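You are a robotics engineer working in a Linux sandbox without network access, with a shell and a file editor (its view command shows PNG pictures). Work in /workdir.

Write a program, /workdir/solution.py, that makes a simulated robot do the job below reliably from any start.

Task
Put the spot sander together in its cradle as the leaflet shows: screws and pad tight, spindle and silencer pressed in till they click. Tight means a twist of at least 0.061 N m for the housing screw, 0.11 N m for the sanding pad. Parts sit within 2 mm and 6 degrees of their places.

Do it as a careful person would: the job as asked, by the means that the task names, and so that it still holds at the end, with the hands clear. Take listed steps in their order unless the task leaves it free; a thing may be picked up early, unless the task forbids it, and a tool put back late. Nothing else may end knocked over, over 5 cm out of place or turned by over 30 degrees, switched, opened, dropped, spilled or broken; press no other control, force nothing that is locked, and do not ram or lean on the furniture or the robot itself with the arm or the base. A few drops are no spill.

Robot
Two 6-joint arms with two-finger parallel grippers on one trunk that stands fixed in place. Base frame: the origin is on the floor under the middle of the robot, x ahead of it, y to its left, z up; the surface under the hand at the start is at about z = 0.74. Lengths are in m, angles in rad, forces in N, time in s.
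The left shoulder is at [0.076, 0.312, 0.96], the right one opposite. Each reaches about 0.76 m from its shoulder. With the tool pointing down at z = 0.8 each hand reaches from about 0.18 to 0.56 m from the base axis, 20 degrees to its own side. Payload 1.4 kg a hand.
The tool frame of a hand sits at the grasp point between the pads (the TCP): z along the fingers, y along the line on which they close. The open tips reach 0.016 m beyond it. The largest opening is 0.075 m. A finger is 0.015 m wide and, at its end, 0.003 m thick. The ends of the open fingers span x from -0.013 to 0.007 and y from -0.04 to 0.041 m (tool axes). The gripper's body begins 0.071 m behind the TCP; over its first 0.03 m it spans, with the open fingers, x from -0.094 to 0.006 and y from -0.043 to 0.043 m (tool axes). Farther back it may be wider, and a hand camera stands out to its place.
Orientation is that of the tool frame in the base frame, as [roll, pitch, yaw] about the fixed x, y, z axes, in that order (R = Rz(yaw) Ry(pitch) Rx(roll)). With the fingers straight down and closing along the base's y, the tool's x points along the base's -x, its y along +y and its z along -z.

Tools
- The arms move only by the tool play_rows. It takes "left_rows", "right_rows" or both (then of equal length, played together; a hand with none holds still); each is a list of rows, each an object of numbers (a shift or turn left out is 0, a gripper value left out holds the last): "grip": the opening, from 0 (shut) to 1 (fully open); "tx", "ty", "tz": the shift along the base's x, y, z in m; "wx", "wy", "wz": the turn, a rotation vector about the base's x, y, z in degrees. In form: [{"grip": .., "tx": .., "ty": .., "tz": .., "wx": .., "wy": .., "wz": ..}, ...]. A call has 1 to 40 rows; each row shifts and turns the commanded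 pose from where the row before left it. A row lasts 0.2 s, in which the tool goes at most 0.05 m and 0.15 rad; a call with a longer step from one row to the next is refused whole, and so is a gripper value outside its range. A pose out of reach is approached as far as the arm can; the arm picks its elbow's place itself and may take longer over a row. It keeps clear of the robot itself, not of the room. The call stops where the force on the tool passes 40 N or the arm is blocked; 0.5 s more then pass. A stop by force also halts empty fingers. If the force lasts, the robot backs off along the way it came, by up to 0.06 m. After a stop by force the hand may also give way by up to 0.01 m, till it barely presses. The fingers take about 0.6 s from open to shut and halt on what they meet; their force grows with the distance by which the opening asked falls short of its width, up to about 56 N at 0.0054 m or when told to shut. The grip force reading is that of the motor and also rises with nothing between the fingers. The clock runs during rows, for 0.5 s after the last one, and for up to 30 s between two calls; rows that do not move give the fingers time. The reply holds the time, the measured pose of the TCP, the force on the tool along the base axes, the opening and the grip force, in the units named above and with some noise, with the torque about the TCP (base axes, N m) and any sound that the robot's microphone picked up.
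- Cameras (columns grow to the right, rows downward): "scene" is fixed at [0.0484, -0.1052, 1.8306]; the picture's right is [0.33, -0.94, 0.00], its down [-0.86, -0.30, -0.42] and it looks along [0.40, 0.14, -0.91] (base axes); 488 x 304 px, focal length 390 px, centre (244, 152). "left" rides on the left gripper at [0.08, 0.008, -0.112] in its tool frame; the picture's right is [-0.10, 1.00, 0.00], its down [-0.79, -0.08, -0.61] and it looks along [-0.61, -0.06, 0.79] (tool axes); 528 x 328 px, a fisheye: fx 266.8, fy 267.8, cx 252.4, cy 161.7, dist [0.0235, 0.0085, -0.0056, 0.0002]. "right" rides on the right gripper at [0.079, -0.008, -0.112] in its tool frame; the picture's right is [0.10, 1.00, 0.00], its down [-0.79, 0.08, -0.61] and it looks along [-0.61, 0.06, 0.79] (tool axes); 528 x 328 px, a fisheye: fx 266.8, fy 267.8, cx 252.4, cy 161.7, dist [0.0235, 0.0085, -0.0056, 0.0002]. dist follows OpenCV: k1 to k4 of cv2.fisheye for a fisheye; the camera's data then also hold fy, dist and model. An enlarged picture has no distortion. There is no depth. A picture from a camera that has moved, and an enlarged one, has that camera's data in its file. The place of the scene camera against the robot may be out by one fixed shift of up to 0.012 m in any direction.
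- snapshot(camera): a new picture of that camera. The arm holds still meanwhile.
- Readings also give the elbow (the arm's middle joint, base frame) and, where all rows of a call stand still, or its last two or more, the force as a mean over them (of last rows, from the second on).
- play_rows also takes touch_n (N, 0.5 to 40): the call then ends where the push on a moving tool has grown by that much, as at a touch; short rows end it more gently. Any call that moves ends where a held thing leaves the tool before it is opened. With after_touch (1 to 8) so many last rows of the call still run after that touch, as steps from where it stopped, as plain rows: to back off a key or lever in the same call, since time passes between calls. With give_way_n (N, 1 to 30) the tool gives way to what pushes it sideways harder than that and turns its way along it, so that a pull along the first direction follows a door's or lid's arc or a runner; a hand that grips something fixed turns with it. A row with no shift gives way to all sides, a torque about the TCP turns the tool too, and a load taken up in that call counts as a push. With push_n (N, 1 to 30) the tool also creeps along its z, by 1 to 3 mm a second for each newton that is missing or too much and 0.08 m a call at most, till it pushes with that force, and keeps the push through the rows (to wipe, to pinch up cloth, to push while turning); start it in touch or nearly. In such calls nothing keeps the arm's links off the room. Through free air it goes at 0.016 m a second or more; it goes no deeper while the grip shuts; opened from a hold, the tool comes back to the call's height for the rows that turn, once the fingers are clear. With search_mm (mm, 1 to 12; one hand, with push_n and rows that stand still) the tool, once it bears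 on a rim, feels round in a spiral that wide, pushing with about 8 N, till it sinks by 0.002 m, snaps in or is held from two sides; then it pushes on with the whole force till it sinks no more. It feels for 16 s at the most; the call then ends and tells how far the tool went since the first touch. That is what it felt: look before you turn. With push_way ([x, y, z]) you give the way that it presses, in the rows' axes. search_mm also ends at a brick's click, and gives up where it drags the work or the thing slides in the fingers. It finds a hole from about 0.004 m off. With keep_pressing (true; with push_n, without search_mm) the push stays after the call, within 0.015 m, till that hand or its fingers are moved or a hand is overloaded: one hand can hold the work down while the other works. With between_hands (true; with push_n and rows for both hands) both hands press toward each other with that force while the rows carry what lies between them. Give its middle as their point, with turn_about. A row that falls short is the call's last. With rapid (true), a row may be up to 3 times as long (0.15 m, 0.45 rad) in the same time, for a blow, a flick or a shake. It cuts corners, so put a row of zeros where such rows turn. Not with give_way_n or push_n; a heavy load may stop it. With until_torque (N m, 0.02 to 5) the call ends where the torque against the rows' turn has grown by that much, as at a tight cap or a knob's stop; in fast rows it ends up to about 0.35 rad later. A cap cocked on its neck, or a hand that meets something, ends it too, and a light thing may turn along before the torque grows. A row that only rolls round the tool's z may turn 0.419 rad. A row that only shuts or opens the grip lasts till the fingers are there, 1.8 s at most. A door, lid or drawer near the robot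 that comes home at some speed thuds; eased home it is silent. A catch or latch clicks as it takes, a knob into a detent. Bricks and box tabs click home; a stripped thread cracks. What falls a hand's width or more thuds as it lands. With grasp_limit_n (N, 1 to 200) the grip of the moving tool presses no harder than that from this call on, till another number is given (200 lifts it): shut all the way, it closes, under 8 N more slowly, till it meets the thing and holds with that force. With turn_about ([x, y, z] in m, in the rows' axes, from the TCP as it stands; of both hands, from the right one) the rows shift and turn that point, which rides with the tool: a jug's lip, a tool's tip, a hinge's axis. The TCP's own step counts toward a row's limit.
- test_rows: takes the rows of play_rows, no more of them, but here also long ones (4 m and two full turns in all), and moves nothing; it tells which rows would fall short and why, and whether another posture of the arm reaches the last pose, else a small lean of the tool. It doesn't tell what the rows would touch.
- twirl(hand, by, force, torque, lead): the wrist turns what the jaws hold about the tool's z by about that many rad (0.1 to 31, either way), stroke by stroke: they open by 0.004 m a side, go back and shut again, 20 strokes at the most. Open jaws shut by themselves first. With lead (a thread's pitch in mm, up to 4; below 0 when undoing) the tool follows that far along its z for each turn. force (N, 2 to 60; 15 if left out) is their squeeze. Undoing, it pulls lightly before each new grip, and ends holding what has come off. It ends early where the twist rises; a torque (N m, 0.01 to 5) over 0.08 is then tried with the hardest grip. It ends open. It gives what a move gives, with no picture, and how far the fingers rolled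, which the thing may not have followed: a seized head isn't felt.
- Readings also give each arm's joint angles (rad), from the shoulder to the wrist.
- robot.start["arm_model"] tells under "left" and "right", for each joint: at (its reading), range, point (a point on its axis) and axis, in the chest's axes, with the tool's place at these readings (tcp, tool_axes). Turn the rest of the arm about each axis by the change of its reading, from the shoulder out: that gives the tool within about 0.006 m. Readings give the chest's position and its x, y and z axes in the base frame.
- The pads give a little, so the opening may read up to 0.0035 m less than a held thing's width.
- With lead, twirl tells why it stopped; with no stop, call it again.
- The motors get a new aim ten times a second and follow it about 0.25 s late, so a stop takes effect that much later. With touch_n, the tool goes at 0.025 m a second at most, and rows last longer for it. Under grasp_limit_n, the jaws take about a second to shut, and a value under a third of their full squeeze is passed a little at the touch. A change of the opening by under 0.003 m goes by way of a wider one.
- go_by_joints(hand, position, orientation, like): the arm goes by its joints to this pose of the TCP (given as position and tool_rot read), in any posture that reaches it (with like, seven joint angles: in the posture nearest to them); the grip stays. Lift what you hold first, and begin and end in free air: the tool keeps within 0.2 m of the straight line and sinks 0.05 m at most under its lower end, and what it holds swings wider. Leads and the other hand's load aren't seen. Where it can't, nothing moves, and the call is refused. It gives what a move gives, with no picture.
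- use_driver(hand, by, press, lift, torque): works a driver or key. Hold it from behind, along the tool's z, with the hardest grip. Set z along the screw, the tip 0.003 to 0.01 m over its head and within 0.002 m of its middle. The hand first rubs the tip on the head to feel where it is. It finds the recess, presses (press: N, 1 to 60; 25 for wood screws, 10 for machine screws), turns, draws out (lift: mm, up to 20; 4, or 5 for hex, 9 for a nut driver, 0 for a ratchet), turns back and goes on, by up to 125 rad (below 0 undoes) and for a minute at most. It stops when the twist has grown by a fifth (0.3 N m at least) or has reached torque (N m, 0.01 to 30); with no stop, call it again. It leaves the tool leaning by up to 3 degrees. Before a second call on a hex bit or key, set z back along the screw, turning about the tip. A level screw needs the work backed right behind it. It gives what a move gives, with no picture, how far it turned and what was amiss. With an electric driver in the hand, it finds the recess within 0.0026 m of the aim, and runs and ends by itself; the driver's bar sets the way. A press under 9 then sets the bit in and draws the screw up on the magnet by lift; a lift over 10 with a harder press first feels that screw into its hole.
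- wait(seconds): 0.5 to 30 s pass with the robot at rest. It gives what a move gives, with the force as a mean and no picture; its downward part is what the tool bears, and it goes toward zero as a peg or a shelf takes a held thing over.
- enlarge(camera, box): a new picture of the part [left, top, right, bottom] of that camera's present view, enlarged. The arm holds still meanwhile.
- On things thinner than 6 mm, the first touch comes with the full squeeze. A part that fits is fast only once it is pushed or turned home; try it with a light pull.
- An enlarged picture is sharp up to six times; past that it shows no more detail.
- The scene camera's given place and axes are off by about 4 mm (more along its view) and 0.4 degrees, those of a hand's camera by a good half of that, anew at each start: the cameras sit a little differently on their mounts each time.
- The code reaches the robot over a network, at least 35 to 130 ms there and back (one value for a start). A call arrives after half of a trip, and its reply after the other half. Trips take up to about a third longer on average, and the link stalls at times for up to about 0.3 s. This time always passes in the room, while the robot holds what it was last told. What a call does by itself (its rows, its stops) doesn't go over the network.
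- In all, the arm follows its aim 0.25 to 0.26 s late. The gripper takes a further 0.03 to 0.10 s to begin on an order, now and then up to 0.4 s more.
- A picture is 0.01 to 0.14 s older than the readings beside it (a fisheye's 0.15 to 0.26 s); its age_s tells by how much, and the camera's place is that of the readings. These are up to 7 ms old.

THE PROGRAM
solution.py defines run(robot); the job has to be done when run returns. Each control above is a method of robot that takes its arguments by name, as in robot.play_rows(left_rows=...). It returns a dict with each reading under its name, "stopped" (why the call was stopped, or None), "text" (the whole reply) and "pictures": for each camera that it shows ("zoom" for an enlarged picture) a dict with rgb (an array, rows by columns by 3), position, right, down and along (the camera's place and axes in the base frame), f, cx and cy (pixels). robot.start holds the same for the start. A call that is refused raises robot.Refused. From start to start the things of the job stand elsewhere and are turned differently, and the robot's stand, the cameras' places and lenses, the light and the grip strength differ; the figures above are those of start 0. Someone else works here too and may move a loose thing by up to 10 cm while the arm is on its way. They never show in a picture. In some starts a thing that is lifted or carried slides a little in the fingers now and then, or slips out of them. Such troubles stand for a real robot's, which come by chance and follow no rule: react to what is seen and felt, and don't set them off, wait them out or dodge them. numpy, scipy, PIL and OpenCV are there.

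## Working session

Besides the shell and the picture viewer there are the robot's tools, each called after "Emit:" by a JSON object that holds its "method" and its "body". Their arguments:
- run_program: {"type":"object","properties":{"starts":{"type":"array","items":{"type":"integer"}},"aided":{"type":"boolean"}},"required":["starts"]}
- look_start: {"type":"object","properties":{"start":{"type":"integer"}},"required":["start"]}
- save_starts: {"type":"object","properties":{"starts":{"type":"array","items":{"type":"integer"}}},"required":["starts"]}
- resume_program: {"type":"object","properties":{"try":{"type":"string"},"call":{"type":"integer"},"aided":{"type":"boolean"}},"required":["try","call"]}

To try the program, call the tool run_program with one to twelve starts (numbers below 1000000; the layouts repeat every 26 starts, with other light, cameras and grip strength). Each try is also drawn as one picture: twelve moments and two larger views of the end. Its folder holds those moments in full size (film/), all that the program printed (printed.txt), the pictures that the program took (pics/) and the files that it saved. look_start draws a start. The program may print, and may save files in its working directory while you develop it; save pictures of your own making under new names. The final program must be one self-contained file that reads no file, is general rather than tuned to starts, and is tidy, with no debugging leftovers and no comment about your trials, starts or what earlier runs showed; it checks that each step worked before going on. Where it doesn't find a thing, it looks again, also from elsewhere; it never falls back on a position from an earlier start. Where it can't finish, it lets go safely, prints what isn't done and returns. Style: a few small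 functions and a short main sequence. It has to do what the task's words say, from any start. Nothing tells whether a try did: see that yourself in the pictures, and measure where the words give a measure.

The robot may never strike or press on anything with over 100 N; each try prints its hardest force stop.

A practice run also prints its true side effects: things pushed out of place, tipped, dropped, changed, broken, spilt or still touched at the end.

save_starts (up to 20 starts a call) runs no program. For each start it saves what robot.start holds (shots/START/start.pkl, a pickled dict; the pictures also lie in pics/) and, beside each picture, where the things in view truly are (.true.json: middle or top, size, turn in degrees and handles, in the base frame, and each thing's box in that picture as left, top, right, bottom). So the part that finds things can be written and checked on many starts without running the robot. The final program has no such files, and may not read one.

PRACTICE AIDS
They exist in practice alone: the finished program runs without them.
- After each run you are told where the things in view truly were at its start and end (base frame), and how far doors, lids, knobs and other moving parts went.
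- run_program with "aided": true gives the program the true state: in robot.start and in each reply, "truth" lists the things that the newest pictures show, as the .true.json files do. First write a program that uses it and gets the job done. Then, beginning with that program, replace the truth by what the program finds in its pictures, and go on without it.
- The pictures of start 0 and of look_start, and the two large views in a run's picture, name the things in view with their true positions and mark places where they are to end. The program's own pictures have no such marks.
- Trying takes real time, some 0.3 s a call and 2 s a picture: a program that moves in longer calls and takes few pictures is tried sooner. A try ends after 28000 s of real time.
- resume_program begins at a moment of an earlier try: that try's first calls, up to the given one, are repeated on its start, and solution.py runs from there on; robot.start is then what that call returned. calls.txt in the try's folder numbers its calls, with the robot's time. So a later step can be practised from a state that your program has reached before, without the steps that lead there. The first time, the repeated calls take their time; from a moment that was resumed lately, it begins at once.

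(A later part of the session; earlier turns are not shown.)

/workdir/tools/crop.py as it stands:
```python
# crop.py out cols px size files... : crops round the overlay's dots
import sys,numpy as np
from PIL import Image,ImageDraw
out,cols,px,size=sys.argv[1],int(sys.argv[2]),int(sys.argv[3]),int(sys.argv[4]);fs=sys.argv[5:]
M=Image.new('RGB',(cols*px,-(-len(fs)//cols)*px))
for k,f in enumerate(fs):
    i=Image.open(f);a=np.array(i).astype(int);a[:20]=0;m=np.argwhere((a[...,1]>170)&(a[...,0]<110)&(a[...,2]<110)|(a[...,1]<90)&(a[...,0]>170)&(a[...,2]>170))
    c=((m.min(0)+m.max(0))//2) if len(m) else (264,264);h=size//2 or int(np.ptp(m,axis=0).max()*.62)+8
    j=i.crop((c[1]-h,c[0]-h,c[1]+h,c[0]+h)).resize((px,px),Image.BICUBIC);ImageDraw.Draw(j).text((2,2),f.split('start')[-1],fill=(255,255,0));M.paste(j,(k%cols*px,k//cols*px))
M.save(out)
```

```bash
cd /workdir; for s in 0 5; do echo "=== $s"; awk '/===== 5 /,/===== 11 /' runs/023_start$s/log.txt | cut -c1-170 | head -120; done
```

```text
=== 0
143 ===== 5 fitting the vane
143 ##### vane left ease 0.82 direct True lean 18.0
145    in rack 0.75 [-0.1 -0.1 0.0 -0.3 -0.5 -0.1] [58.2 238.1 -0.0 0.0 -0.0 -0.1]
145    located [-1.8 -1.8 -0.0 -0.3 -0.5 -0.4]
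148    see VANE 0.0 0 [-0.0 0.0 0.0 0.0 0.0 0.0]
148    in rack 0.0 [-0.0 0.0 0.0 0.0 0.0 0.0] [58.7 239.1 -0.0 0.0 -0.0 -0.2]
148    width 2.0 in hand err [-2.1 0.0 0.1]
150    seat ease 0.89 heading -54.48 lean 17.46
154    miss out 0.08 across -0.38 z 1.7 [-0.41 -0.18 -0.22] False [-3. 11. -3.  1. -4. -3.]
156    miss out 1.30 across 0.08 z 3.8 [-0.19 -0.15 -0.34] True [ 0. 12. -9.  5. -2. -6.]
158    miss out 0.07 across 0.37 z -2.7 [-0.26 -0.15  0.01] True [ -1.  11. -15.   7.  -2.  -3.]
160    miss out 0.53 across 0.20 z 0.4 [-0.41 -0.14 -0.05] True [ -3.  16. -17.   9.   1.  -3.]
162    down 0 out -0.45 across 0.03 in by 3.9 [-0.24  0.15  0.02]
164    home 3.0 out -0.67 across 0.06 height 9.5 [-0.35  0.01 -0.11]
164    rotor off -0.25 turn 0.25 [-0.0 1.3 44.0 0.0 0.0 -18.4]
169    result 0.76 29 [-0.0 -0.1 -0.0 -0.1 0.2 -0.6]
169    TRUE rotor vane [-8. 11. 56.] -53.0 0
169 == saved 5 vane real 619 sim 254.1
169 ===== 6 fitting the vane
169 ##### vane left ease 0.8 direct True lean 18.0
171    in rack 0.81 [-0.1 0.1 0.0 0.6 -0.5 -0.8] [58.2 238.9 -0.0 0.1 -0.0 -0.3]
171    located [-0.9 -0.4 -0.0 0.6 -0.5 -0.8]
174    see VANE 0.19 5 [-0.0 -0.2 -0.0 0.2 -0.0 0.1]
174    in rack 0.19 [-0.0 -0.2 -0.0 0.2 -0.0 0.1] [58.6 239.2 -0.0 0.1 -0.1 -0.3]
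174    width 2.0 in hand err [-1.9 -0.0 0.4]
176    seat ease 0.81 heading 17.39 lean 17.58
180    miss out -0.19 across -0.20 z 0.2 [ 0.43 -0.89 -0.34] False [-2. 10. -2. -0. -5. -2.]
182    miss out 0.53 across -1.21 z 1.6 [ 0.02 -0.33  0.1 ] False [ -3.   2.  14. -11.   1.  -0.]
184    miss out -0.89 across 0.87 z 1.1 [ 0.55 -0.5   0.09] True [ 2.  2.  9. -7. -7. -3.]
186    miss out -0.53 across 0.41 z 1.0 [ 0.49 -0.66  0.25] True [  3.   2.   6.  -3. -11.   0.]
188    miss out -0.09 across -0.23 z -0.6 [ 0.57 -0.59 -0.33] True [  4.   1.   7.  -2. -14.  -1.]
190    down 0 out 0.17 across -0.16 in by 3.5 [ 0.74 -0.52 -1.29]
192    home 3.0 out 0.25 across 0.68 height 9.6 [ 0.83 -0.66 -1.21]
192    rotor off -0.6 turn 0.6 [-0.3 0.6 44.0 0.0 0.0 -18.8]
197    result 0.64 39 [-0.0 -0.3 -1.4 0.3 -0.4 -1.2]
197    TRUE rotor vane [-14.  -4.  56.] 18.0 0
197    TRUE rotor vane [-8. 11. 56.] -53.0 0
197 == saved 6 vane real 709 sim 286.2
197 ===== 7 fitting the vane
197 ##### vane left ease 0.74 direct True lean 24.0
199    in rack 0.82 [-0.1 0.1 0.0 0.7 -0.6 -0.7] [58.2 239.3 -0.0 0.1 -0.1 -0.3]
199    located [-0.8 -0.1 -0.0 0.7 -0.6 -0.7]
202    see VANE 0.0 0 [0.0 0.0 -0.0 0.0 0.0 0.0]
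202    in rack 0.0 [0.0 0.0 -0.0 0.0 0.0 0.0] [58.5 240.1 -0.0 0.1 -0.1 -0.4]
202    regrip 1.9 [-2.5 -1.0 -2.2 -0.2 0.8 -0.1]
206    in rack 0.65 [-0.0 -0.1 -0.0 -0.4 0.0 -0.5] [57.7 239.6 -0.0 0.1 -0.1 -0.5]
206    width 2.0 in hand err [-0.8 -0.0 -0.5]
208    seat ease 0.76 heading -18.84 lean 24.08
212    miss out -0.07 across -1.75 z 1.4 [ 0.07 -0.51  0.74] False [-3.  7.  4. -7. -3. -1.]
214    miss out 0.75 across 0.43 z 0.8 [ 0.04 -0.68  0.33] False [ -5.   1.  11. -11.   0.  -3.]
216    miss out -1.65 across -0.36 z -1.5 [ 0.37  0.08 -0.1 ] True [ -0.  -0.  12. -13.  -1.  -5.]
218    miss out -0.39 across -0.25 z 0.1 [ 0.11 -0.4   0.31] True [ -1.   1.  11. -10.  -5.  -5.]
220    down 0 out -0.18 across -0.30 in by 2.7 [ 0.28 -0.18  0.38]
222    home 3.0 out -0.24 across -0.16 height 9.6 [ 0.16 -0.39  0.64]
222    rotor off 0.33 turn -0.33 [-0.4 0.8 44.0 0.0 0.0 -17.9]
227    result 0.67 28 [-0.0 0.0 0.9 -0.4 0.2 -1.1]
227    TRUE rotor vane [11. -3. 56.] -18.0 0
227    TRUE rotor vane [-14.  -4.  56.] 18.0 0
227    TRUE rotor vane [-8. 11. 56.] -53.0 0
227 == saved 7 vane real 799 sim 321.0
227 ===== 8 fitting the vane
227 ##### vane left ease 0.61 direct True lean 30.0
229    in rack 0.83 [-0.1 0.1 -0.0 0.3 -0.7 -0.5] [58.2 239.6 -0.1 0.1 -0.1 -0.4]
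229    located [0.0 -0.1 -0.1 0.4 -0.7 -0.5]
232    in rack 0.76 [-0.0 -0.4 0.0 0.2 -0.0 -0.5] [58.0 240.0 -0.1 0.1 -0.1 -0.6]
232    width 2.0 in hand err [0.8 0.0 -0.2]
234    seat ease 0.5 heading -90.07 lean 30.12
238    miss out -0.55 across -1.27 z 0.4 [-0.26 -0.2   0.34] False [-2.  5.  7. -8. -5. -1.]
240    miss out 0.97 across 1.16 z 1.1 [ 0.35 -0.35  0.16] True [  2.  -2.  21. -19.  -9.  -3.]
242    miss out 0.05 across 0.01 z 0.6 [ 0.07 -0.15  0.17] True [ -0.  -0.  15. -15.  -6.  -5.]
244    down 0 out 0.37 across -0.05 in by 2.9 [0.19 0.15 0.27]
246    home 3.0 out 0.24 across 0.26 height 9.7 [0.23 0.04 0.39]
246    rotor off 0.5 turn 35.5 [0.1 1.3 44.0 0.0 0.0 -17.7]
248    rotor off 33.96 turn 2.04 [0.2 1.0 44.0 0.0 0.0 15.8]
253    see VANE 0.55 27 [0.1 0.0 -0.0 -0.3 0.4 -0.0]
253    see VANE 0.52 38 [0.9 3.2 -3.0 -2.3 0.9 0.7]
253    see VANE 0.44 63 [-2.5 4.1 -5.8 -4.7 -2.2 1.3]
253    see VANE 0.32 106 [-1.5 2.5 -4.3 -6.9 -2.7 1.2]
253    result 1.0 14 [2.1 1.4 -0.1 -1.2 1.7 0.7]
253 ##### vane left ease -inf direct False lean -30.0
253 TROUBLE no hand can take the vane to its seat
258    see CRADLE 0.54 1144 [-2.0 0.0 -0.4 0.5 0.1 1.0]
258    see CRADLE 0.54 1144 [-1.9 0.0 -0.4 0.5 0.1 1.1]
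258    result 0.78 45 [0.5 -0.6 -0.0 3.2 2.3 -0.9]
258 ##### vane left ease -inf direct False lean -30.0
258 TROUBLE no hand can take the vane to its seat
262    see CRADLE 0.55 1132 [-1.1 0.2 -0.1 0.6 0.1 0.7]
262    see CRADLE 0.55 1133 [-1.1 0.3 -0.1 0.6 0.1 0.7]
262    result 0.8 42 [0.5 -0.6 -0.0 3.0 2.2 -0.6]
262 ##### vane left ease -inf direct False lean -30.0
262 TROUBLE no hand can take the vane to its seat
262 FAILED 8 no hand can take the vane to its seat 
265 ===== 9 fitting the vane
265 ##### vane left ease 0.74 direct True lean 24.0
267    in rack 0.78 [-0.2 -0.1 0.0 -0.4 -0.8 -0.2] [58.4 240.4 -0.1 0.1 -0.1 -0.5]
267    located [-0.2 0.5 -0.1 -0.4 -0.8 -0.1]
270    in rack 0.65 [-0.0 0.0 0.0 0.5 -0.1 0.3] [58.9 239.8 -0.1 0.2 -0.1 -0.6]
270    width 1.8 in hand err [-0.8 0.0 1.0]
272    seat ease 0.74 heading -56.4 lean 24.09
276    miss out -0.40 across -1.19 z 0.8 [-0.12 -0.23  0.02] False [-5.  9.  1. -4. -2. -3.]
278    miss out 2.07 across -0.55 z 2.9 [-0.21 -0.71 -0.19] True [ 2.  4.  8. -7. -7. -3.]
280    miss out -0.03 across 0.29 z -0.9 [ 0.43 -0.18  0.37] True [ 1.  3.  6. -7. -9. -1.]
282    down 0 out -1.05 across 0.22 in by 1.1 [0.63 0.19 0.37]
284    down 1 out -1.98 across 1.22 in by 0.7 [1.17 0.41 0.62]
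286    miss out -0.65 across 0.71 z -0.2 [ 0.62 -0.33  0.11] True [  2.   2.   9. -10. -13.   0.]
288    miss out -0.79 across 0.78 z -3.4 [ 0.72 -0.25  0.36] True [  2.   2.   7.  -8. -13.   1.]
290    miss out -0.26 across -0.30 z -0.6 [ 0.44 -0.2   0.3 ] True [  2.   7.   6.  -7. -12.   0.]
292    down 0 out 1.39 across -0.40 in by 0.3 [ 0.55 -0.02  0.19]
294    down 1 out -1.74 across 0.06 in by 1.0 [0.79 0.2  0.4 ]
296    miss out 2.28 across -0.45 z 5.4 [ 0.18 -0.57  0.15] True [  2.   9.   3.  -5. -13.   2.]
298    miss out -0.93 across 0.47 z -1.0 [ 0.61 -0.46  0.33] True [  3.   8.  -5.   1. -13.   0.]
300    miss out 0.28 across -0.37 z 1.6 [ 0.54 -0.35  0.16] True [  3.   7.  -1.  -1. -14.   1.]
302    miss out -0.99 across 0.25 z -1.2 [ 0.87 -0.19  0.41] True [  3.   2.   5.  -6. -18.   0.]
304    down 0 out -0.09 across 0.29 in by 1.0 [ 0.82 -0.23  0.34]
306    down 1 out -2.99 across 1.24 in by 0.8 [1.42 0.03 0.84]
308    miss out 0.09 across 1.23 z -1.7 [ 0.81 -0.69  0.8 ] True [  3.   5.   1.  -1. -19.   2.]
310    miss out -0.34 across 0.65 z -0.7 [ 0.65 -0.68  0.53] True [  3.   7.   1.  -4. -17.  -0.]
312    miss out 1.26 across -0.25 z 3.7 [-0.4  -1.18  0.2 ] True [  2.   7.   2.  -5. -16.  -1.]
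314    miss out 0.24 across 0.67 z -0.8 [ 0.4  -0.46  0.35] True [  0.  16. -19.  14.  -9.  -3.]
316    miss out 0.69 across -0.33 z 1.3 [ 0.05 -0.45  0.07] True [  1.  12. -11.   5.  -9.  -4.]
=== 5
166 ===== 5 fitting the vane
166 ##### vane left ease 0.9 direct True lean 12.0
168    in rack 0.65 [-0.0 0.2 0.0 0.7 -0.4 1.3] [58.6 238.1 -0.0 0.0 -0.0 -0.3]
168    located [-2.0 -2.2 0.0 0.8 -0.4 0.9]
172    see VANE 0.18 4 [-0.0 -0.3 -0.0 0.3 -0.0 0.1]
172    in rack 0.18 [-0.0 -0.3 -0.0 0.3 -0.0 0.1] [58.5 239.7 -0.0 0.0 -0.0 -0.3]
172    width 1.9 in hand err [-0.2 -0.0 -0.8]
174    seat ease 0.94 heading -53.59 lean 10.96
178    miss out -1.40 across -1.00 z -0.1 [-0.41  0.2  -0.6 ] False [-2.  6.  3. -6. -5. -1.]
180    miss out -0.44 across 0.17 z -0.0 [-0.41 -0.27 -0.39] True [-0. 11. -4.  2. -4. -0.]
182    down 0 out 1.02 across 0.19 in by 7.6 [-0.24 -0.1  -0.37]
184    home 3.0 out 0.12 across 0.14 height 9.7 [-0.13  0.07 -0.39]
184    rotor off -0.58 turn 0.58 [-0.3 -1.2 44.0 0.0 0.0 126.0]
189    result 0.66 43 [-0.4 -0.2 -0.2 -0.1 0.3 -1.4]
189    TRUE rotor vane [-7.  9. 56.] -54.0 0
189 == saved 5 vane real 702 sim 299.9
189 ===== 6 fitting the vane
189 ##### vane left ease 0.9 direct True lean 12.0
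191    in rack 0.63 [-0.0 -0.0 0.0 -0.3 -0.1 1.0] [58.2 238.3 -0.0 0.0 -0.0 -0.4]
191    located [-0.5 -1.3 0.0 -0.3 -0.2 0.9]
195    see VANE 0.36 7 [-0.0 -0.6 0.0 0.6 -0.0 0.2]
195    in rack 0.36 [-0.0 -0.6 0.0 0.6 -0.0 0.2] [58.1 239.9 -0.0 0.0 -0.0 -0.3]
195    width 2.2 in hand err [0.5 -0.0 -1.8]
197    seat ease 0.91 heading 18.03 lean 11.46
199    see VANE 0.57 42 [-0.1 0.1 -0.2 -0.1 0.4 0.0]
201    miss out 1.47 across -2.01 z 5.0 [-0.29 -0.26 -0.02] False [-2.  7.  5. -6. -3. -2.]
203    miss out -0.21 across 0.26 z -1.0 [ 0.47 -0.62 -0.57] True [  2.   5.  -4.   1. -10.  -5.]
205    down 0 out 0.20 across 0.28 in by 3.7 [ 0.54 -0.53 -1.08]
207    home 3.0 out -0.45 across 0.13 height 10.4 [ 0.59 -0.43 -0.96]
207    rotor off -0.67 turn 0.67 [-0.9 -1.8 44.0 0.0 0.0 126.0]
212    result 0.61 41 [0.0 -0.4 -1.2 -0.2 -0.4 -1.1]
212    TRUE rotor vane [-12.  -6.  56.] 20.0 0
212    TRUE rotor vane [-7.  9. 56.] -54.0 0
212 == saved 6 vane real 777 sim 329.3
212 ===== 7 fitting the vane
212 ##### vane left ease 0.87 direct True lean 12.0
214    see VANE 0.35 80 [-0.0 -0.6 0.0 3.8 -0.6 0.1]
214    in rack 0.35 [-0.0 -0.6 0.0 3.8 -0.6 0.1] [57.3 239.5 -0.0 0.0 -0.0 -0.3]
214 TROUBLE the vane is not where it was
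218    see VANE 0.34 80 [0.0 -0.9 0.0 3.8 -0.4 0.3]
218    in rack 0.34 [0.0 -0.9 0.0 3.8 -0.4 0.3] [58.1 240.4 -0.0 0.0 -0.0 -0.4]
269    found 9 vane 0.55 [-109.2 -626.8 -0.0 0.0 0.0 23.1]
269 ##### vane right ease 0.53 direct True lean 36.0
271    see VANE 0.04 120 [2.2 -15.1 -5.1 -0.2 -0.1 0.1]
271 TROUBLE the vane is not where it was
276    see VANE 0.38 80 [0.0 -0.6 0.0 4.6 -0.4 0.7]
276    in rack 0.38 [0.0 -0.6 0.0 4.6 -0.4 0.7] [57.7 241.1 -0.0 0.0 -0.1 -0.3]
282    found 0 vane 0.63 [-149.7 -504.3 -0.0 0.0 0.0 3.0]
282 ##### vane right ease 0.4 direct True lean 30.0
284    see VANE 0.22 43 [-3.7 -2.1 -3.7 0.7 0.0 0.2]
284 TROUBLE the vane is not where it was
289    see VANE 0.4 80 [0.0 -0.8 0.0 4.1 -0.3 0.2]
289    in rack 0.4 [0.0 -0.8 0.0 4.1 -0.3 0.2] [57.7 240.6 -0.0 0.0 -0.1 -0.3]
295    found 0 vane 0.62 [-150.5 -504.3 -0.0 0.0 0.0 -1.3]
295 ##### vane right ease 0.41 direct True lean 30.0
297    see VANE 0.28 52 [-4.6 14.2 -1.8 0.8 -0.1 4.3]
297 TROUBLE the vane is not where it was
297 FAILED 7 the vane is not where it was 
300 ===== 8 fitting the vane
300 ##### vane left ease 0.87 direct True lean 12.0
302    in rack 0.68 [-0.1 -0.0 0.0 -0.2 -0.5 0.8] [57.6 240.6 -0.0 0.0 -0.1 -0.2]
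302    located [-0.5 -0.1 0.0 -0.2 -0.5 0.9]
307    see VANE 0.0 0 [-0.0 0.0 -0.0 0.0 0.0 0.0]
307    in rack 0.0 [-0.0 0.0 -0.0 0.0 0.0 0.0] [58.1 240.3 -0.0 0.0 -0.1 -0.3]
307    width 2.2 in hand err [-2.4 0.0 -1.1]
309    seat ease 0.77 heading 53.83 lean 10.87
313    miss out 1.84 across -1.57 z 4.2 [ 0.62 -0.25  0.2 ] False [-2.  6.  7. -8. -4. -1.]
315    miss out -0.46 across 1.87 z -1.7 [ 0.53 -0.27 -0.16] False [ -5.  20. -34.  20.  -1.  -2.]
317    miss out 0.96 across 1.49 z 5.3 [ 0.13 -0.47  0.45] True [ -0.  20. -26.  14.  -5.   0.]
319    miss out -0.44 across 0.02 z -0.8 [ 0.22 -0.14  0.16] True [ -2.  15. -31.  18.  -2.  -0.]
321    down 0 out 2.14 across -0.22 in by 1.2 [ 0.15 -0.37  0.29]
323    down 1 out -0.89 across -0.59 in by 1.9 [ 0.17 -0.19 -0.08]
325    home 3.0 out -0.90 across -0.64 height 18.1 [ 0.29  0.12 -0.14]
328    home 3.0 out -0.49 across -1.10 height 9.1 [ 0.57  0.12 -1.49]
328    rotor off -1.07 turn 1.07 [-0.6 -1.9 44.0 0.0 0.0 125.6]
333    result 0.62 38 [-0.0 0.1 0.1 -0.7 -0.8 1.4]
333    TRUE rotor vane [ 7.  9. 56.] 53.0 0
333    TRUE rotor vane [-12.  -5.  56.] 18.0 0
333    TRUE rotor vane [-8.  9. 56.] -54.0 0
333 == saved 8 vane real 1096 sim 473.4
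333 ===== 9 fitting the vane
333 ##### vane left ease 0.83 direct True lean 18.0
335    in rack 0.7 [-0.1 0.2 -0.0 1.0 -0.4 -0.8] [58.5 239.5 -0.0 0.0 -0.1 -0.3]
335    located [0.1 -1.1 -0.0 1.0 -0.4 -0.7]
338    see VANE 0.0 0 [0.0 0.0 0.0 0.0 0.0 0.0]
338    in rack 0.0 [0.0 0.0 0.0 0.0 0.0 0.0] [58.6 240.3 -0.0 0.0 -0.1 -0.3]
338    width 2.2 in hand err [-1.8 -0.0 -1.5]
340    seat ease 0.92 heading -18.61 lean 17.29
344    miss out -0.17 across -1.46 z 2.7 [ 0.14 -0.15  0.17] False [-2.  5.  7. -9. -4.  1.]
346    miss out 0.74 across -0.76 z -0.7 [ 0.19 -0.31 -0.07] True [  4.   9.  -7.   6. -10.  -1.]
348    miss out -0.36 across -0.21 z -0.2 [ 0.32 -0.46 -0.  ] True [  3.  15. -17.  11. -13.  -4.]
350    down 0 out 1.25 across -0.35 in by 0.6 [ 0.36 -0.45 -0.06]
352    down 1 out -0.61 across -0.31 in by 8.8 [ 0.22 -0.77  0.08]
352    rotor off -1.6 turn 1.6 [-1.3 -0.7 44.0 0.0 0.0 125.0]
357    result 0.67 33 [-0.1 -0.2 1.0 -0.1 0.2 -0.3]
357    TRUE rotor vane [13. -6. 56.] -18.0 0
357    TRUE rotor vane [ 7.  9. 56.] 53.0 0
357    TRUE rotor vane [-12.  -5.  56.] 18.0 0
357    TRUE rotor vane [-7.  9. 56.] -55.0 0
357 == saved 9 vane real 1163 sim 504.9
357 ===== 10 fitting the grey plate
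357 ##### grey plate left ease 1.04 direct True lean 12.0
359    located [3.0 -2.4 0.0 -0.0 0.1 1.0]
361    width 53.6 in hand err [0.1 -0.0 -1.6]
363    held [0.75] [-0.2 -0.7 0.5 0.1 -0.0 -0.0]
363    seat ease 0.87 heading 44.28 lean 12.07
367    miss out 0.74 across 1.81 z 2.9 [ 0.29 -0.26 -0.15] False [-3.  5.  6. -6. -3. -3.]
369    miss out 0.46 across 0.80 z 1.7 [-0.2  -0.27  0.21] True [-3.  7. -6.  2.  3. -1.]
371    miss out -0.54 across 0.73 z -1.6 [-0.08 -0.05  0.12] True [-3.  3. -2. -1.  5. -2.]
373    miss out 0.11 across 0.24 z 0.6 [-0.14  0.35  0.1 ] True [-3.  2.  4. -4.  6. -5.]
375    down 0 out -0.51 across 0.14 in by 1.4 [-0.25  0.27  0.01]
377    down 1 out 0.04 across -0.48 in by 6.5 [-0.42  0.23 -0.2 ]
381    result 0.8 288 [-0.2 -0.3 0.1 -0.5 0.1 0.6]
381    TRUE bronze end plate [ 0. -1. 42.] -89.0 0
381    TRUE grey end plate [ 0. -1. 70.] -89.0 0
381 == saved 10 plate real 1253 sim 545.6
381 ===== 11 fitting the second bearing
```

```bash
cd /workdir; ls runs/023_start5/o021[48]* runs/023_start0/o025[38]*; python3 tools/crop.py v/a.png 3 400 0 runs/023_start5/o0214_VANE.jpg runs/023_start5/o0218_VANE.jpg runs/023_start5/o0276_VANE.jpg runs/023_start0/o0253_VANE.jpg runs/023_start0/o0258_VANE.jpg runs/023_start0/o0258_CRADLE.jpg
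```

```text
runs/023_start0/o0253_CRADLE.jpg
runs/023_start0/o0253_VANE.jpg
runs/023_start0/o0258_CRADLE.jpg
runs/023_start0/o0258_VANE.jpg
runs/023_start5/o0214_VANE.jpg
runs/023_start5/o0214_VANE_RACK.jpg
runs/023_start5/o0218_VANE.jpg
runs/023_start5/o0218_VANE_RACK.jpg
```

View /workdir/v/a.png

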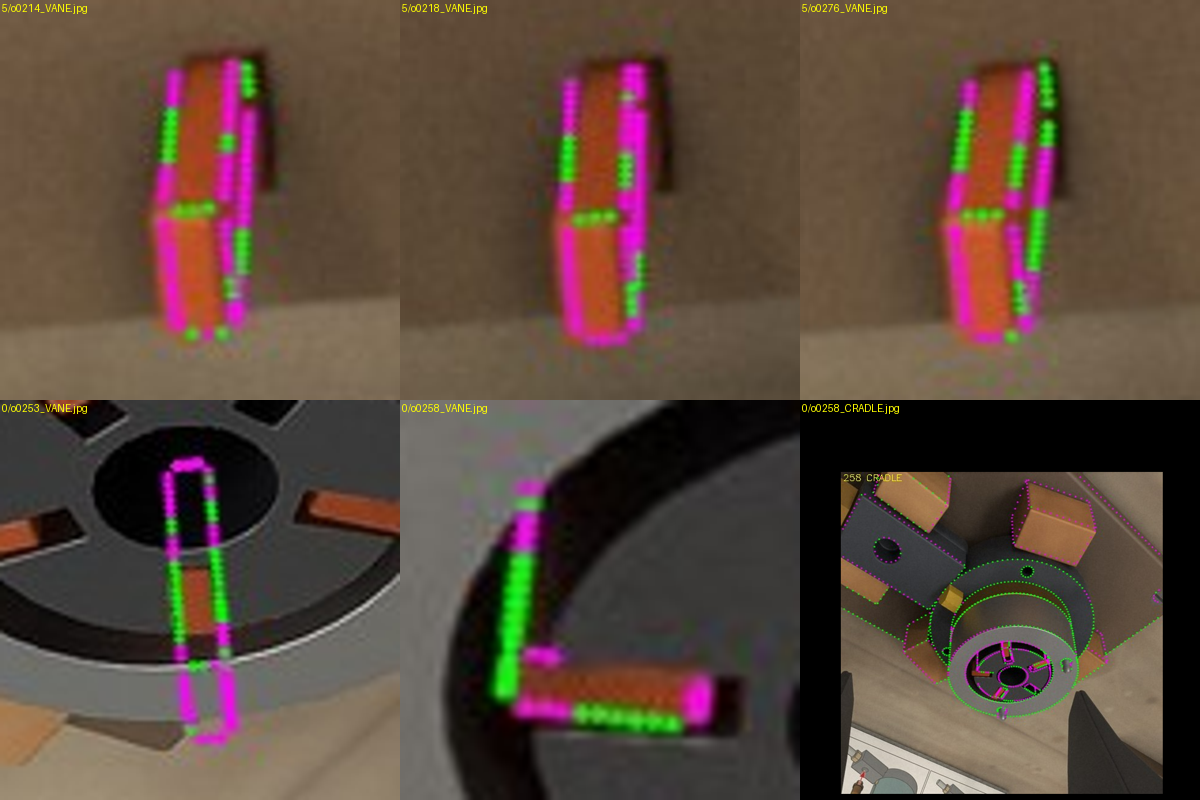

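```bash
cd /workdir; cat src/d_vision.py
```

```text
# ---------------------------------------------------------------- fitting shapes to pictures

def camera_pose(picture):
    axes = np.array([picture['right'], picture['down'], picture['along']]).T
    return pose(picture['position'], Rotation.from_matrix(axes).as_matrix())


def hidden_from(eye, points, blockers):
    hidden = np.zeros(len(points), bool)
    for shape, T, grow in blockers if len(points) else ():
        own, own_eye = carry(inv(T), points), carry(inv(T), eye)
        rays = own_eye - own
        nearest = own + rays * np.clip(((shape.middle - own) * rays).sum(1) / (rays * rays).sum(1), 0, 1)[:, None]
        near = np.linalg.norm(nearest - shape.middle, axis=1) < np.linalg.norm(shape.high - shape.low) / 2 + 2 * abs(grow)
        near &= ~hidden
        if near.any():
            hidden[near] = shape.hides(own[near], own_eye, grow)
    return hidden


class View:
    """An undistorted picture, its camera's pose, and what blocks its sight as (shape, pose, margin)."""

    def __init__(self, picture, T=None):
        self.rgb, self.f = picture['rgb'], picture['f']
        self.centre = np.array([picture['cx'], picture['cy']]) - 0.5
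        self.T = camera_pose(picture) if T is None else T
        self.size = np.array(self.rgb.shape[1::-1])
        self.tone = cv2.GaussianBlur(np.log(self.rgb.astype(np.float32) + 25), (0, 0), 0.7)
        self.blockers = []

    def by_redness(self):
        """The same view, with edges only where something red meets something else."""
        view = View(dict(rgb=self.rgb, f=self.f, cx=self.centre[0] + 0.5, cy=self.centre[1] + 0.5), self.T)
        view.tone, view.blockers = self.tone[..., [0, 0, 0]] - self.tone[..., [1, 1, 1]], self.blockers
        return view

    def shift(self, change):
        self.T = change @ self.T
        self.blockers = [(shape, change @ T, grow) for shape, T, grow in self.blockers]

    def pixels(self, points):
        p = carry(inv(self.T), points)
        return p[..., :2] / np.maximum(p[..., 2:], 1e-3) * self.f + self.centre

    def rays(self, pixels):
        p = (np.asarray(pixels, float) - self.centre) / self.f
        return np.concatenate([p, np.ones_like(p[..., :1])], -1) @ self.T[:3, :3].T

    def inside(self, pixels, margin):
        return ((pixels > margin) & (pixels < self.size - 1 - margin)).all(-1)

    def blocked(self, points, blockers):
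        return hidden_from(self.T[:3, 3], points, blockers)

    def edges(self, group, T, margin=3):
        """The edge samples of a group of (shape, pose) at T that this view should show, in T's frame."""
        placed = [(shape, T @ at, -0.12 * MM) for shape, at in group]
        found = []
        for shape, at in group:
            P, D, dark = shape.outline(carry(inv(T @ at), self.T[:3, 3]))
            found.append(np.stack([carry(at, P), D @ at[:3, :3].T, dark @ at[:3, :3].T], 1))
        found = np.vstack(found)
        found = found[self.inside(self.pixels(carry(T, found[:, 0])), margin)]
        return found[~self.blocked(carry(T, found[:, 0]), placed + self.blockers)]

    def project(self, samples, T):
        """Pixels of edge samples, their normals (toward the dark side, if known) and whether that is known."""
        X = carry(T, samples[:, 0])
        uv = self.pixels(X)
        along = unit(self.pixels(X + 1e-4 * samples[:, 1] @ T[:3, :3].T) - uv)
        normal = np.c_[-along[:, 1], along[:, 0]]
        side = np.sign(((self.pixels(X + 1e-4 * samples[:, 2] @ T[:3, :3].T) - uv) * normal).sum(1).round(9))
        return uv, normal * np.where(side == 0, 1, side)[:, None], side != 0

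    def sample(self, image, pixels):
        pixels = pixels.astype(np.float32)
        return cv2.remap(image, pixels[..., 0], pixels[..., 1], cv2.INTER_LINEAR, borderMode=cv2.BORDER_REPLICATE)

    def nearest_edges(self, uv, normal, signed, reach):
        """For each sample, the offset along its normal of the likeliest edge, and that edge's clarity (0 to 1)."""
        steps = np.arange(-np.ceil(reach) - 2, np.ceil(reach) + 3)
        line = uv[:, None] + steps[:, None] * normal[:, None]
        along = np.c_[normal[:, 1], -normal[:, 0]][:, None]
        tone = sum(self.sample(self.tone, line + k * along) for k in (-1.5, 0, 1.5)) / 3
        slope = tone[:, 2:] - tone[:, :-2]
        strength = np.linalg.norm(slope, axis=2)
        strength *= ~(signed[:, None] & (slope.sum(2) > 0))
        left, mid, right = strength[:, :-2], strength[:, 1:-1], strength[:, 2:]
        offset = steps[2:-2] + 0.5 * (left - right) / np.minimum(left - 2 * mid + right, -1e-6)
        clarity = np.where((mid >= left) & (mid > right) & (mid > FAINT_EDGE), mid / (mid + CLEAR_EDGE), 0)
        best = (clarity * np.exp(-0.7 * np.minimum(offset / reach, 9) ** 2)).argmax(1)[:, None]
        clarity = np.take_along_axis(clarity, best, 1)[:, 0]
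        return np.where(clarity > 0, np.take_along_axis(offset, best, 1)[:, 0], 99), clarity

    def edge_maps(self):
        """How clearly an edge runs through each pixel, for eight directions, at half size."""
        if not hasattr(self, 'maps'):
            half = cv2.resize(self.tone, None, fx=0.5, fy=0.5, interpolation=cv2.INTER_AREA)
            gx, gy = cv2.Sobel(half, -1, 1, 0) / 4, cv2.Sobel(half, -1, 0, 1) / 4
            whole = np.sqrt((gx ** 2 + gy ** 2).sum(2)) + 1e-6
            self.maps = []
            for a in np.arange(8) * np.pi / 8:
                part = np.linalg.norm(gx * np.cos(a) + gy * np.sin(a), axis=2).astype(np.float32)
                clarity = cv2.GaussianBlur((part / whole) ** 6 * whole ** 2 / (whole ** 2 + 0.02), (0, 0), 0.8)
                self.maps.append(np.pad(clarity, BORDER, constant_values=0.15))
        return self.maps


FAINT_EDGE, CLEAR_EDGE, BORDER = 0.035, 0.12, 200


def best_shifts(view, group, T, reach, count=1):
    """The shifts in the picture, up to reach pixels, that lay most of the group's edges on edges, each after its score."""
    reach = min(reach, 260)
    samples = view.edges(group, T, -reach / 2)
    if len(samples) < 10:
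        return [(0, np.zeros(2))]
    uv, normal, _ = view.project(samples[::1 + len(samples) // 500], T)
    r, maps = int(reach / 2) + 1, view.edge_maps()
    bins = np.round(np.arctan2(normal[:, 1], normal[:, 0]) * 8 / np.pi).astype(int) % 8
    score = np.zeros((2 * r + 1, 2 * r + 1), np.float32)
    for (x, y), k in zip(np.round(uv / 2 - 0.25).astype(int) + BORDER, bins):
        score += maps[k][y - r:y + r + 1, x - r:x + r + 1]
    peaks = np.argwhere(score == cv2.dilate(score, np.ones((7, 7))))
    peaks = peaks[np.argsort(-score[tuple(peaks.T)])[:count]]
    return [(score[y, x] / len(uv), 2.0 * np.array([x - r, y - r])) for y, x in peaks]


def swung(view, T, shift):
    """T turned about the camera so that it moves by that shift in the picture."""
    eye = view.T[:3, 3]
    at = np.clip(view.pixels(T[:3, 3]), 0, view.size)
    a, b = unit(view.rays([at, at + shift]))
    R = rot(np.cross(a, b))
    return pose(eye + R @ (T[:3, 3] - eye), R @ T[:3, :3])


def doubt(shift, turn):
    """The covariance of a pose that is known to so many mm and degrees."""
    return np.diag(np.r_[np.broadcast_to(shift, 3) * MM, np.broadcast_to(turn, 3) * DEG] ** 2)


Fit = namedtuple('Fit', 'T cov match count')


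def fit(views, group, T, cov, reaches=(8, 5, 3, 2), prior=None):
    """Refines the pose of a group of shapes on the edges in the views. match is the share of edges found.

    A seventh unknown, the group's size, keeps a small thing's distance from being trusted too much.
    """
    prior, stiffness = T if prior is None else prior, block_diag(np.linalg.inv(cov), 1)
    H, hits = stiffness, np.zeros(0)
    size = max((shape.high - shape.low)[:2].min() for shape, _ in group)
    for k, reach in enumerate(reaches):
        if k in (0, len(reaches) - 2):
            seen = [(view, view.edges(group, T)) for view in views]
            seen = [(view, samples) for view, samples in seen if len(samples) > 3]
        if not seen:
            break
        rows, offsets, clarity = [], [], []
        for view, samples in seen:
            uv, normal, signed = view.project(samples, T)
            offset, clear = view.nearest_edges(uv, normal, signed, reach)
            X = carry(T, samples[:, 0])
            p = carry(inv(view.T), X)
            pull = np.c_[normal, -(normal * p[:, :2]).sum(1) / p[:, 2]] * view.f / p[:, 2:] @ view.T[:3, :3].T
            rows.append(np.c_[pull, np.cross(X - T[:3, 3], pull)])
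            offsets.append(offset)
            clarity.append(clear)
        J, offset, clarity = np.vstack(rows), np.concatenate(offsets), np.concatenate(clarity)
        J = np.c_[J, J[:, :3] @ (T[:3, 3] - views[0].T[:3, 3]) * SIZE_NOISE / size]
        d, home = np.zeros(7), np.r_[gap(T, prior), 0]
        for width in (1.0, 0.6, 0.4, 0.35):
            w = clarity / (1 + ((offset - J @ d) / (width * reach)) ** 2) ** 2 / EDGE_NOISE ** 2
            H = J.T @ (J * w[:, None]) + stiffness
            d = np.linalg.solve(H, J.T @ (w * offset) + stiffness @ home)
        hits = np.exp(-0.5 * (offset - J @ d) ** 2) * np.minimum(clarity * 2, 1)
        T = nudged(T, d[:6])
    return Fit(T, np.linalg.inv(H)[:6, :6], hits.sum() / max(len(hits), 12), len(hits))


EDGE_NOISE, SIZE_NOISE = 1.5, 0.12 * MM


def best_turn(view, group, T, period):
    """T turned about its own z to where the group's holes, slots and marks show best."""
    def score(turned):
        samples = marks[~view.blocked(carry(turned, marks[:, 0]), view.blockers)]
        if len(samples) == 0:
            return 0
        offset, clarity = view.nearest_edges(*view.project(samples, turned), 4)
        return (clarity * np.exp(-0.5 * (offset / 2.5) ** 2)).sum() / (len(samples) + 0.2 * len(marks))
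    shape = group[0][0]
    marks = np.stack([shape.points, shape.tangents, shape.dark], 1)
    marks = marks[shape.dark.any(1) & (np.hypot(*shape.points[:, :2].T) > 7.5 * MM)]
    return max((T @ flat(yaw=a) for a in np.arange(0, period, 1.5 * DEG)), key=score)


def search(view, group, T, cov, reach, period=0, enough=0.8):
    """The best fit of a group within reach (m) of T, at any turn if it has a period."""
    best, plain = None, view
    if group[0][0] is VANE:
        view = view.by_redness()
    for _, shift in best_shifts(view, group, T, reach * view.f / np.linalg.norm(T[:3, 3] - view.T[:3, 3]), 6):
        start = pose(swung(view, T, shift)[:3, 3], T[:3, :3])
        found = fit([view], group, start, cov, (12, 8, 5, 3, 2), T)
        for _ in range(2 if period else 0):
            found = fit([view], group, best_turn(view, group, found.T, period), cov, (8, 5, 3, 2))
        if best is None or found.match > best.match:
            best = found
        if best.match > enough:
            break
    return best if view is plain else best._replace(T=fit([plain], group, best.T, doubt(0.3, 0.3), (3, 2)).T)
```

```bash
cd /workdir; for s in 7 10 19; do echo "=== $s"; awk '/===== 19 /,/===== 20 /' runs/023_start$s/log.txt | cut -c1-190 | head -44; done
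```

```text
=== 7
603 ===== 19 fitting the spindle
603 ##### spindle right ease -0.8 direct False lean 60.0
604 TROUBLE the left arm was stopped on its way
626    found 3 spindle 0.79 [112.6 -211.9 4.9 -75.8 46.5 96.7]
626 ##### spindle right ease -0.89 direct False lean 60.0
629    located [-0.7 2.2 -0.2 -0.1 -0.1 1.3]
631    width 39.1 in hand err [0.0 0.0 -0.5]
633    held [0.81] [1.3 0.2 -1.9 0.2 -0.7 0.0]
633    better place [(np.float64(-0.23218029694647913), np.int64(165)), (np.float64(0.5714861584295824), np.int64(163)), (np.float64(0.5706314119152921), np.int64(135)), (np.float64(0.569719
638 ##### spindle left ease 0.4 direct True lean -24.0
641    located [3.6 1.8 0.0 -0.0 -0.0 -3.4]
646 TROUBLE the hand does not get to the spindle
654    found 0 spindle 0.92 [-128.5 -372.9 4.9 -82.6 40.2 105.3]
654 ##### spindle left ease 0.4 direct False lean -24.0
656    located [4.0 1.8 0.0 0.0 0.0 0.8]
658    width 38.8 in hand err [-0.6 -0.0 -0.0]
660    held [0.8] [1.0 -0.2 -0.7 0.2 -0.6 0.3]
660    better place [(np.float64(-0.22920290974629756), np.int64(170)), (np.float64(0.5748309157991504), np.int64(168)), (np.float64(-0.045305727262747175), np.int64(139)), (np.float64(0.067
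665 ##### spindle left ease 0.4 direct True lean -24.0
668    located [0.2 -0.5 0.1 0.0 0.0 -1.8]
673 TROUBLE the hand does not get to the spindle
681    found 0 spindle 0.92 [-130.7 -372.7 4.9 -83.8 39.0 106.8]
681 ##### spindle left ease 0.4 direct False lean -24.0
683    located [4.1 1.8 0.0 -0.0 -0.0 0.7]
685    width 38.8 in hand err [0.7 0.0 0.3]
687    held [0.81] [1.2 0.2 -0.5 0.2 -0.4 0.2]
687    better place [(np.float64(-0.22842092014822757), np.int64(170)), (np.float64(0.5756153577639753), np.int64(168)), (np.float64(-0.04453574992438217), np.int64(139)), (np.float64(0.0680
692 ##### spindle left ease 0.4 direct True lean -24.0
695    located [-2.6 -6.1 0.0 0.0 -0.0 2.4]
700 TROUBLE the hand does not get to the spindle
700 FAILED 19 the hand does not get to the spindle 
703 END real 3102 cpu 121 sim 1139.2
=== 10
542 ===== 19 fitting the spindle
542 ##### spindle right ease -0.35 direct False lean 66.0
545    located [-0.3 0.7 -0.0 -0.0 0.0 0.5]
548    width 39.4 in hand err [0.5 0.0 -0.8]
550    held [0.84] [-1.4 0.3 -1.4 -0.0 1.2 0.2]
550    better place [(np.float64(0.5752849723697873), np.int64(241)), (np.float64(0.5607661917800273), np.int64(121)), (np.float64(0.5550848658812801), np.int64(203)), (np.float64(0.54834382
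555 ##### spindle right ease 0.4 direct True lean 36.0
557    located [-4.9 3.1 -0.0 -0.0 0.0 2.6]
560    width 38.3 in hand err [0.2 0.0 0.0]
562    held [0.72] [0.3 -0.1 -0.8 0.2 0.2 -0.1]
562    seat ease 0.42 heading 37.04 lean 36.05
563   ! right hand out of reach, approached as far as the arm can: row 11 (row 11: joint 4 at its end (1 is at the shoulder); short by 0.009 m and 0.0 rad)
563 TROUBLE the right arm was stopped on its way
564   ! right hand out of reach, approached as far as the arm can: row 2 (row 2: joint 4 at its end (1 is at the shoulder); short by 0.004 m and 0.0 rad)
564    better place [(np.float64(0.3956160490486987), np.int64(63)), (np.float64(0.37687360525205854), np.int64(27)), (np.float64(0.36876369057143144), np.int64(71)), (np.float64(0.359798055
565   ! stopped in row 12 (right hand): the force on the tool passed its limit at 40 N (the readings are from after the stop); the commanded pose is now the measured one
565 TROUBLE the right arm was stopped on its way
566    better place [(np.float64(0.39561594223355623), np.int64(63)), (np.float64(0.3768734984369161), np.int64(27)), (np.float64(0.36876379049527436), np.int64(71)), (np.float64(0.359797948
571 ##### spindle right ease 0.4 direct True lean 36.0
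573    located [0.0 1.1 -0.0 -0.0 0.0 0.0]
579    width 38.3 in hand err [3.1 -0.0 -0.5]
581    held [0.73] [0.3 -0.1 -0.5 0.1 0.0 -0.1]
581    seat ease 0.41 heading 37.07 lean 36.49
582   ! right hand out of reach, approached as far as the arm can: row 12 (row 12: joint 4 at its end (1 is at the shoulder); short by 0.026 m and 0.0 rad)
582 TROUBLE the right arm was stopped on its way
583   ! right hand out of reach, approached as far as the arm can: row 2 (row 2: joint 4 at its end (1 is at the shoulder); short by 0.005 m and 0.0 rad)
583    better place [(np.float64(0.40045650919442616), np.int64(65)), (np.float64(0.3817225776851922), np.int64(28)), (np.float64(0.3737617123044973), np.int64(73)), (np.float64(0.3646707858
588   ! stopped in row 3 (right hand): the force on the tool passed its limit at 43 N (the readings are from after the stop); the commanded pose is now the measured one
588 ##### spindle right ease 0.4 direct True lean 36.0
589   ! right hand out of reach, approached as far as the arm can: row 1 (row 1: joint 4 at its end (1 is at the shoulder); short by 0.007 m and 0.105 rad)
590    located [-3.0 -10.8 0.1 0.1 -0.0 1.7]
590 ##### spindle right ease 0.4 direct True lean 36.0
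591   ! right hand out of reach, approached as far as the arm can: row 1 (row 1: joint 4 at its end (1 is at the shoulder); short by 0.011 m and 0.035 rad)
592    located [-0.6 0.3 0.1 0.0 -0.0 0.1]
593   ! right hand out of reach, approached as far as the arm can: row 1 (row 1: joint 4 at its end (1 is at the shoulder); short by 0.014 m and 0.035 rad)
594   ! right hand out of reach, approached as far as the arm can: row 1 (row 1: joint 4 at its end (1 is at the shoulder); short by 0.015 m and 0.0 rad)
595   ! right hand out of reach, approached as far as the arm can: row 1 (row 1: joint 4 at its end (1 is at the shoulder); short by 0.016 m and 0.0 rad)
596   ! right hand out of reach, approached as far as the arm can: row 1 (row 1: joint 4 at its end (1 is at the shoulder); short by 0.015 m and 0.0 rad)
597   ! right hand out of reach, approached as far as the arm can: row 1 (row 1: joint 4 at its end (1 is at the shoulder); short by 0.015 m and 0.0 rad)
597 TROUBLE the hand does not get to the spindle
597 FAILED 19 the hand does not get to the spindle 
600   ! right hand out of reach, approached as far as the arm can: row 1 (row 1: joint 4 at its end (1 is at the shoulder); short by 0.008 m and 0.087 rad)
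601   ! right hand out of reach, approached as far as the arm can: row 1 (row 1: joint 4 at its end (1 is at the shoulder); short by 0.008 m and 0.122 rad)
601 END real 3004 cpu 105 sim 1049.2
=== 19
805 ===== 19 fitting the spindle
805 ##### spindle right ease 0.34 direct False lean -24.0
807    located [-1.4 0.1 -0.0 -0.0 -0.0 0.2]
812 TROUBLE the hand does not get to the spindle
824    found 1 spindle 0.66 [-121.8 -212.8 4.9 -53.6 62.2 68.3]
824 ##### spindle right ease 0.13 direct False lean 48.0
826    located [0.3 -1.2 -0.0 -0.0 0.0 -1.9]
829    width 39.2 in hand err [-0.6 -0.0 0.3]
831    held [0.67] [1.9 -0.9 -1.4 -0.1 1.2 -0.4]
831    better place [(np.float64(0.5891956998343566), np.int64(282)), (np.float64(0.5869633565647906), np.int64(235)), (np.float64(0.4870173874830591), np.int64(75)), (np.float64(0.574054334
836 ##### spindle right ease 0.41 direct True lean 36.0
838    located [4.8 0.5 0.2 -0.2 -0.0 4.3]
841    width 38.6 in hand err [-0.9 0.0 -0.9]
843    held [0.7] [-0.6 0.4 -0.1 -0.4 -0.1 0.2]
843    seat ease 0.43 heading 19.93 lean 35.54
847    miss out -2.63 across 0.88 z -2.3 [-0.4   0.19 -0.88] False [-3. 12. -5. -3. -3. -1.]
849    miss out -0.43 across 0.17 z 0.8 [-0.13  0.11 -0.1 ] False [  3.  10.   2.  -5. -14.   7.]
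851    down 0 out -0.56 across 0.05 in by 4.4 [-0.16  0.33 -0.1 ]
853    home 3.0 out -1.64 across -0.11 height 1.0 [-0.27  0.48 -0.11]
855   ! heard: snap
856    clicked True [0.4 -0.9 1.3 0.1 -0.2 0.0]
860    result 0.64 161 [-0.1 0.2 0.5 0.4 -0.8 -0.0]
860    TRUE sander spindle [ 0.  1. 72.] -146.0 0
860 == saved 19 spindle real 4347 sim 1530.6
860 ===== 20 fitting the silencer
```

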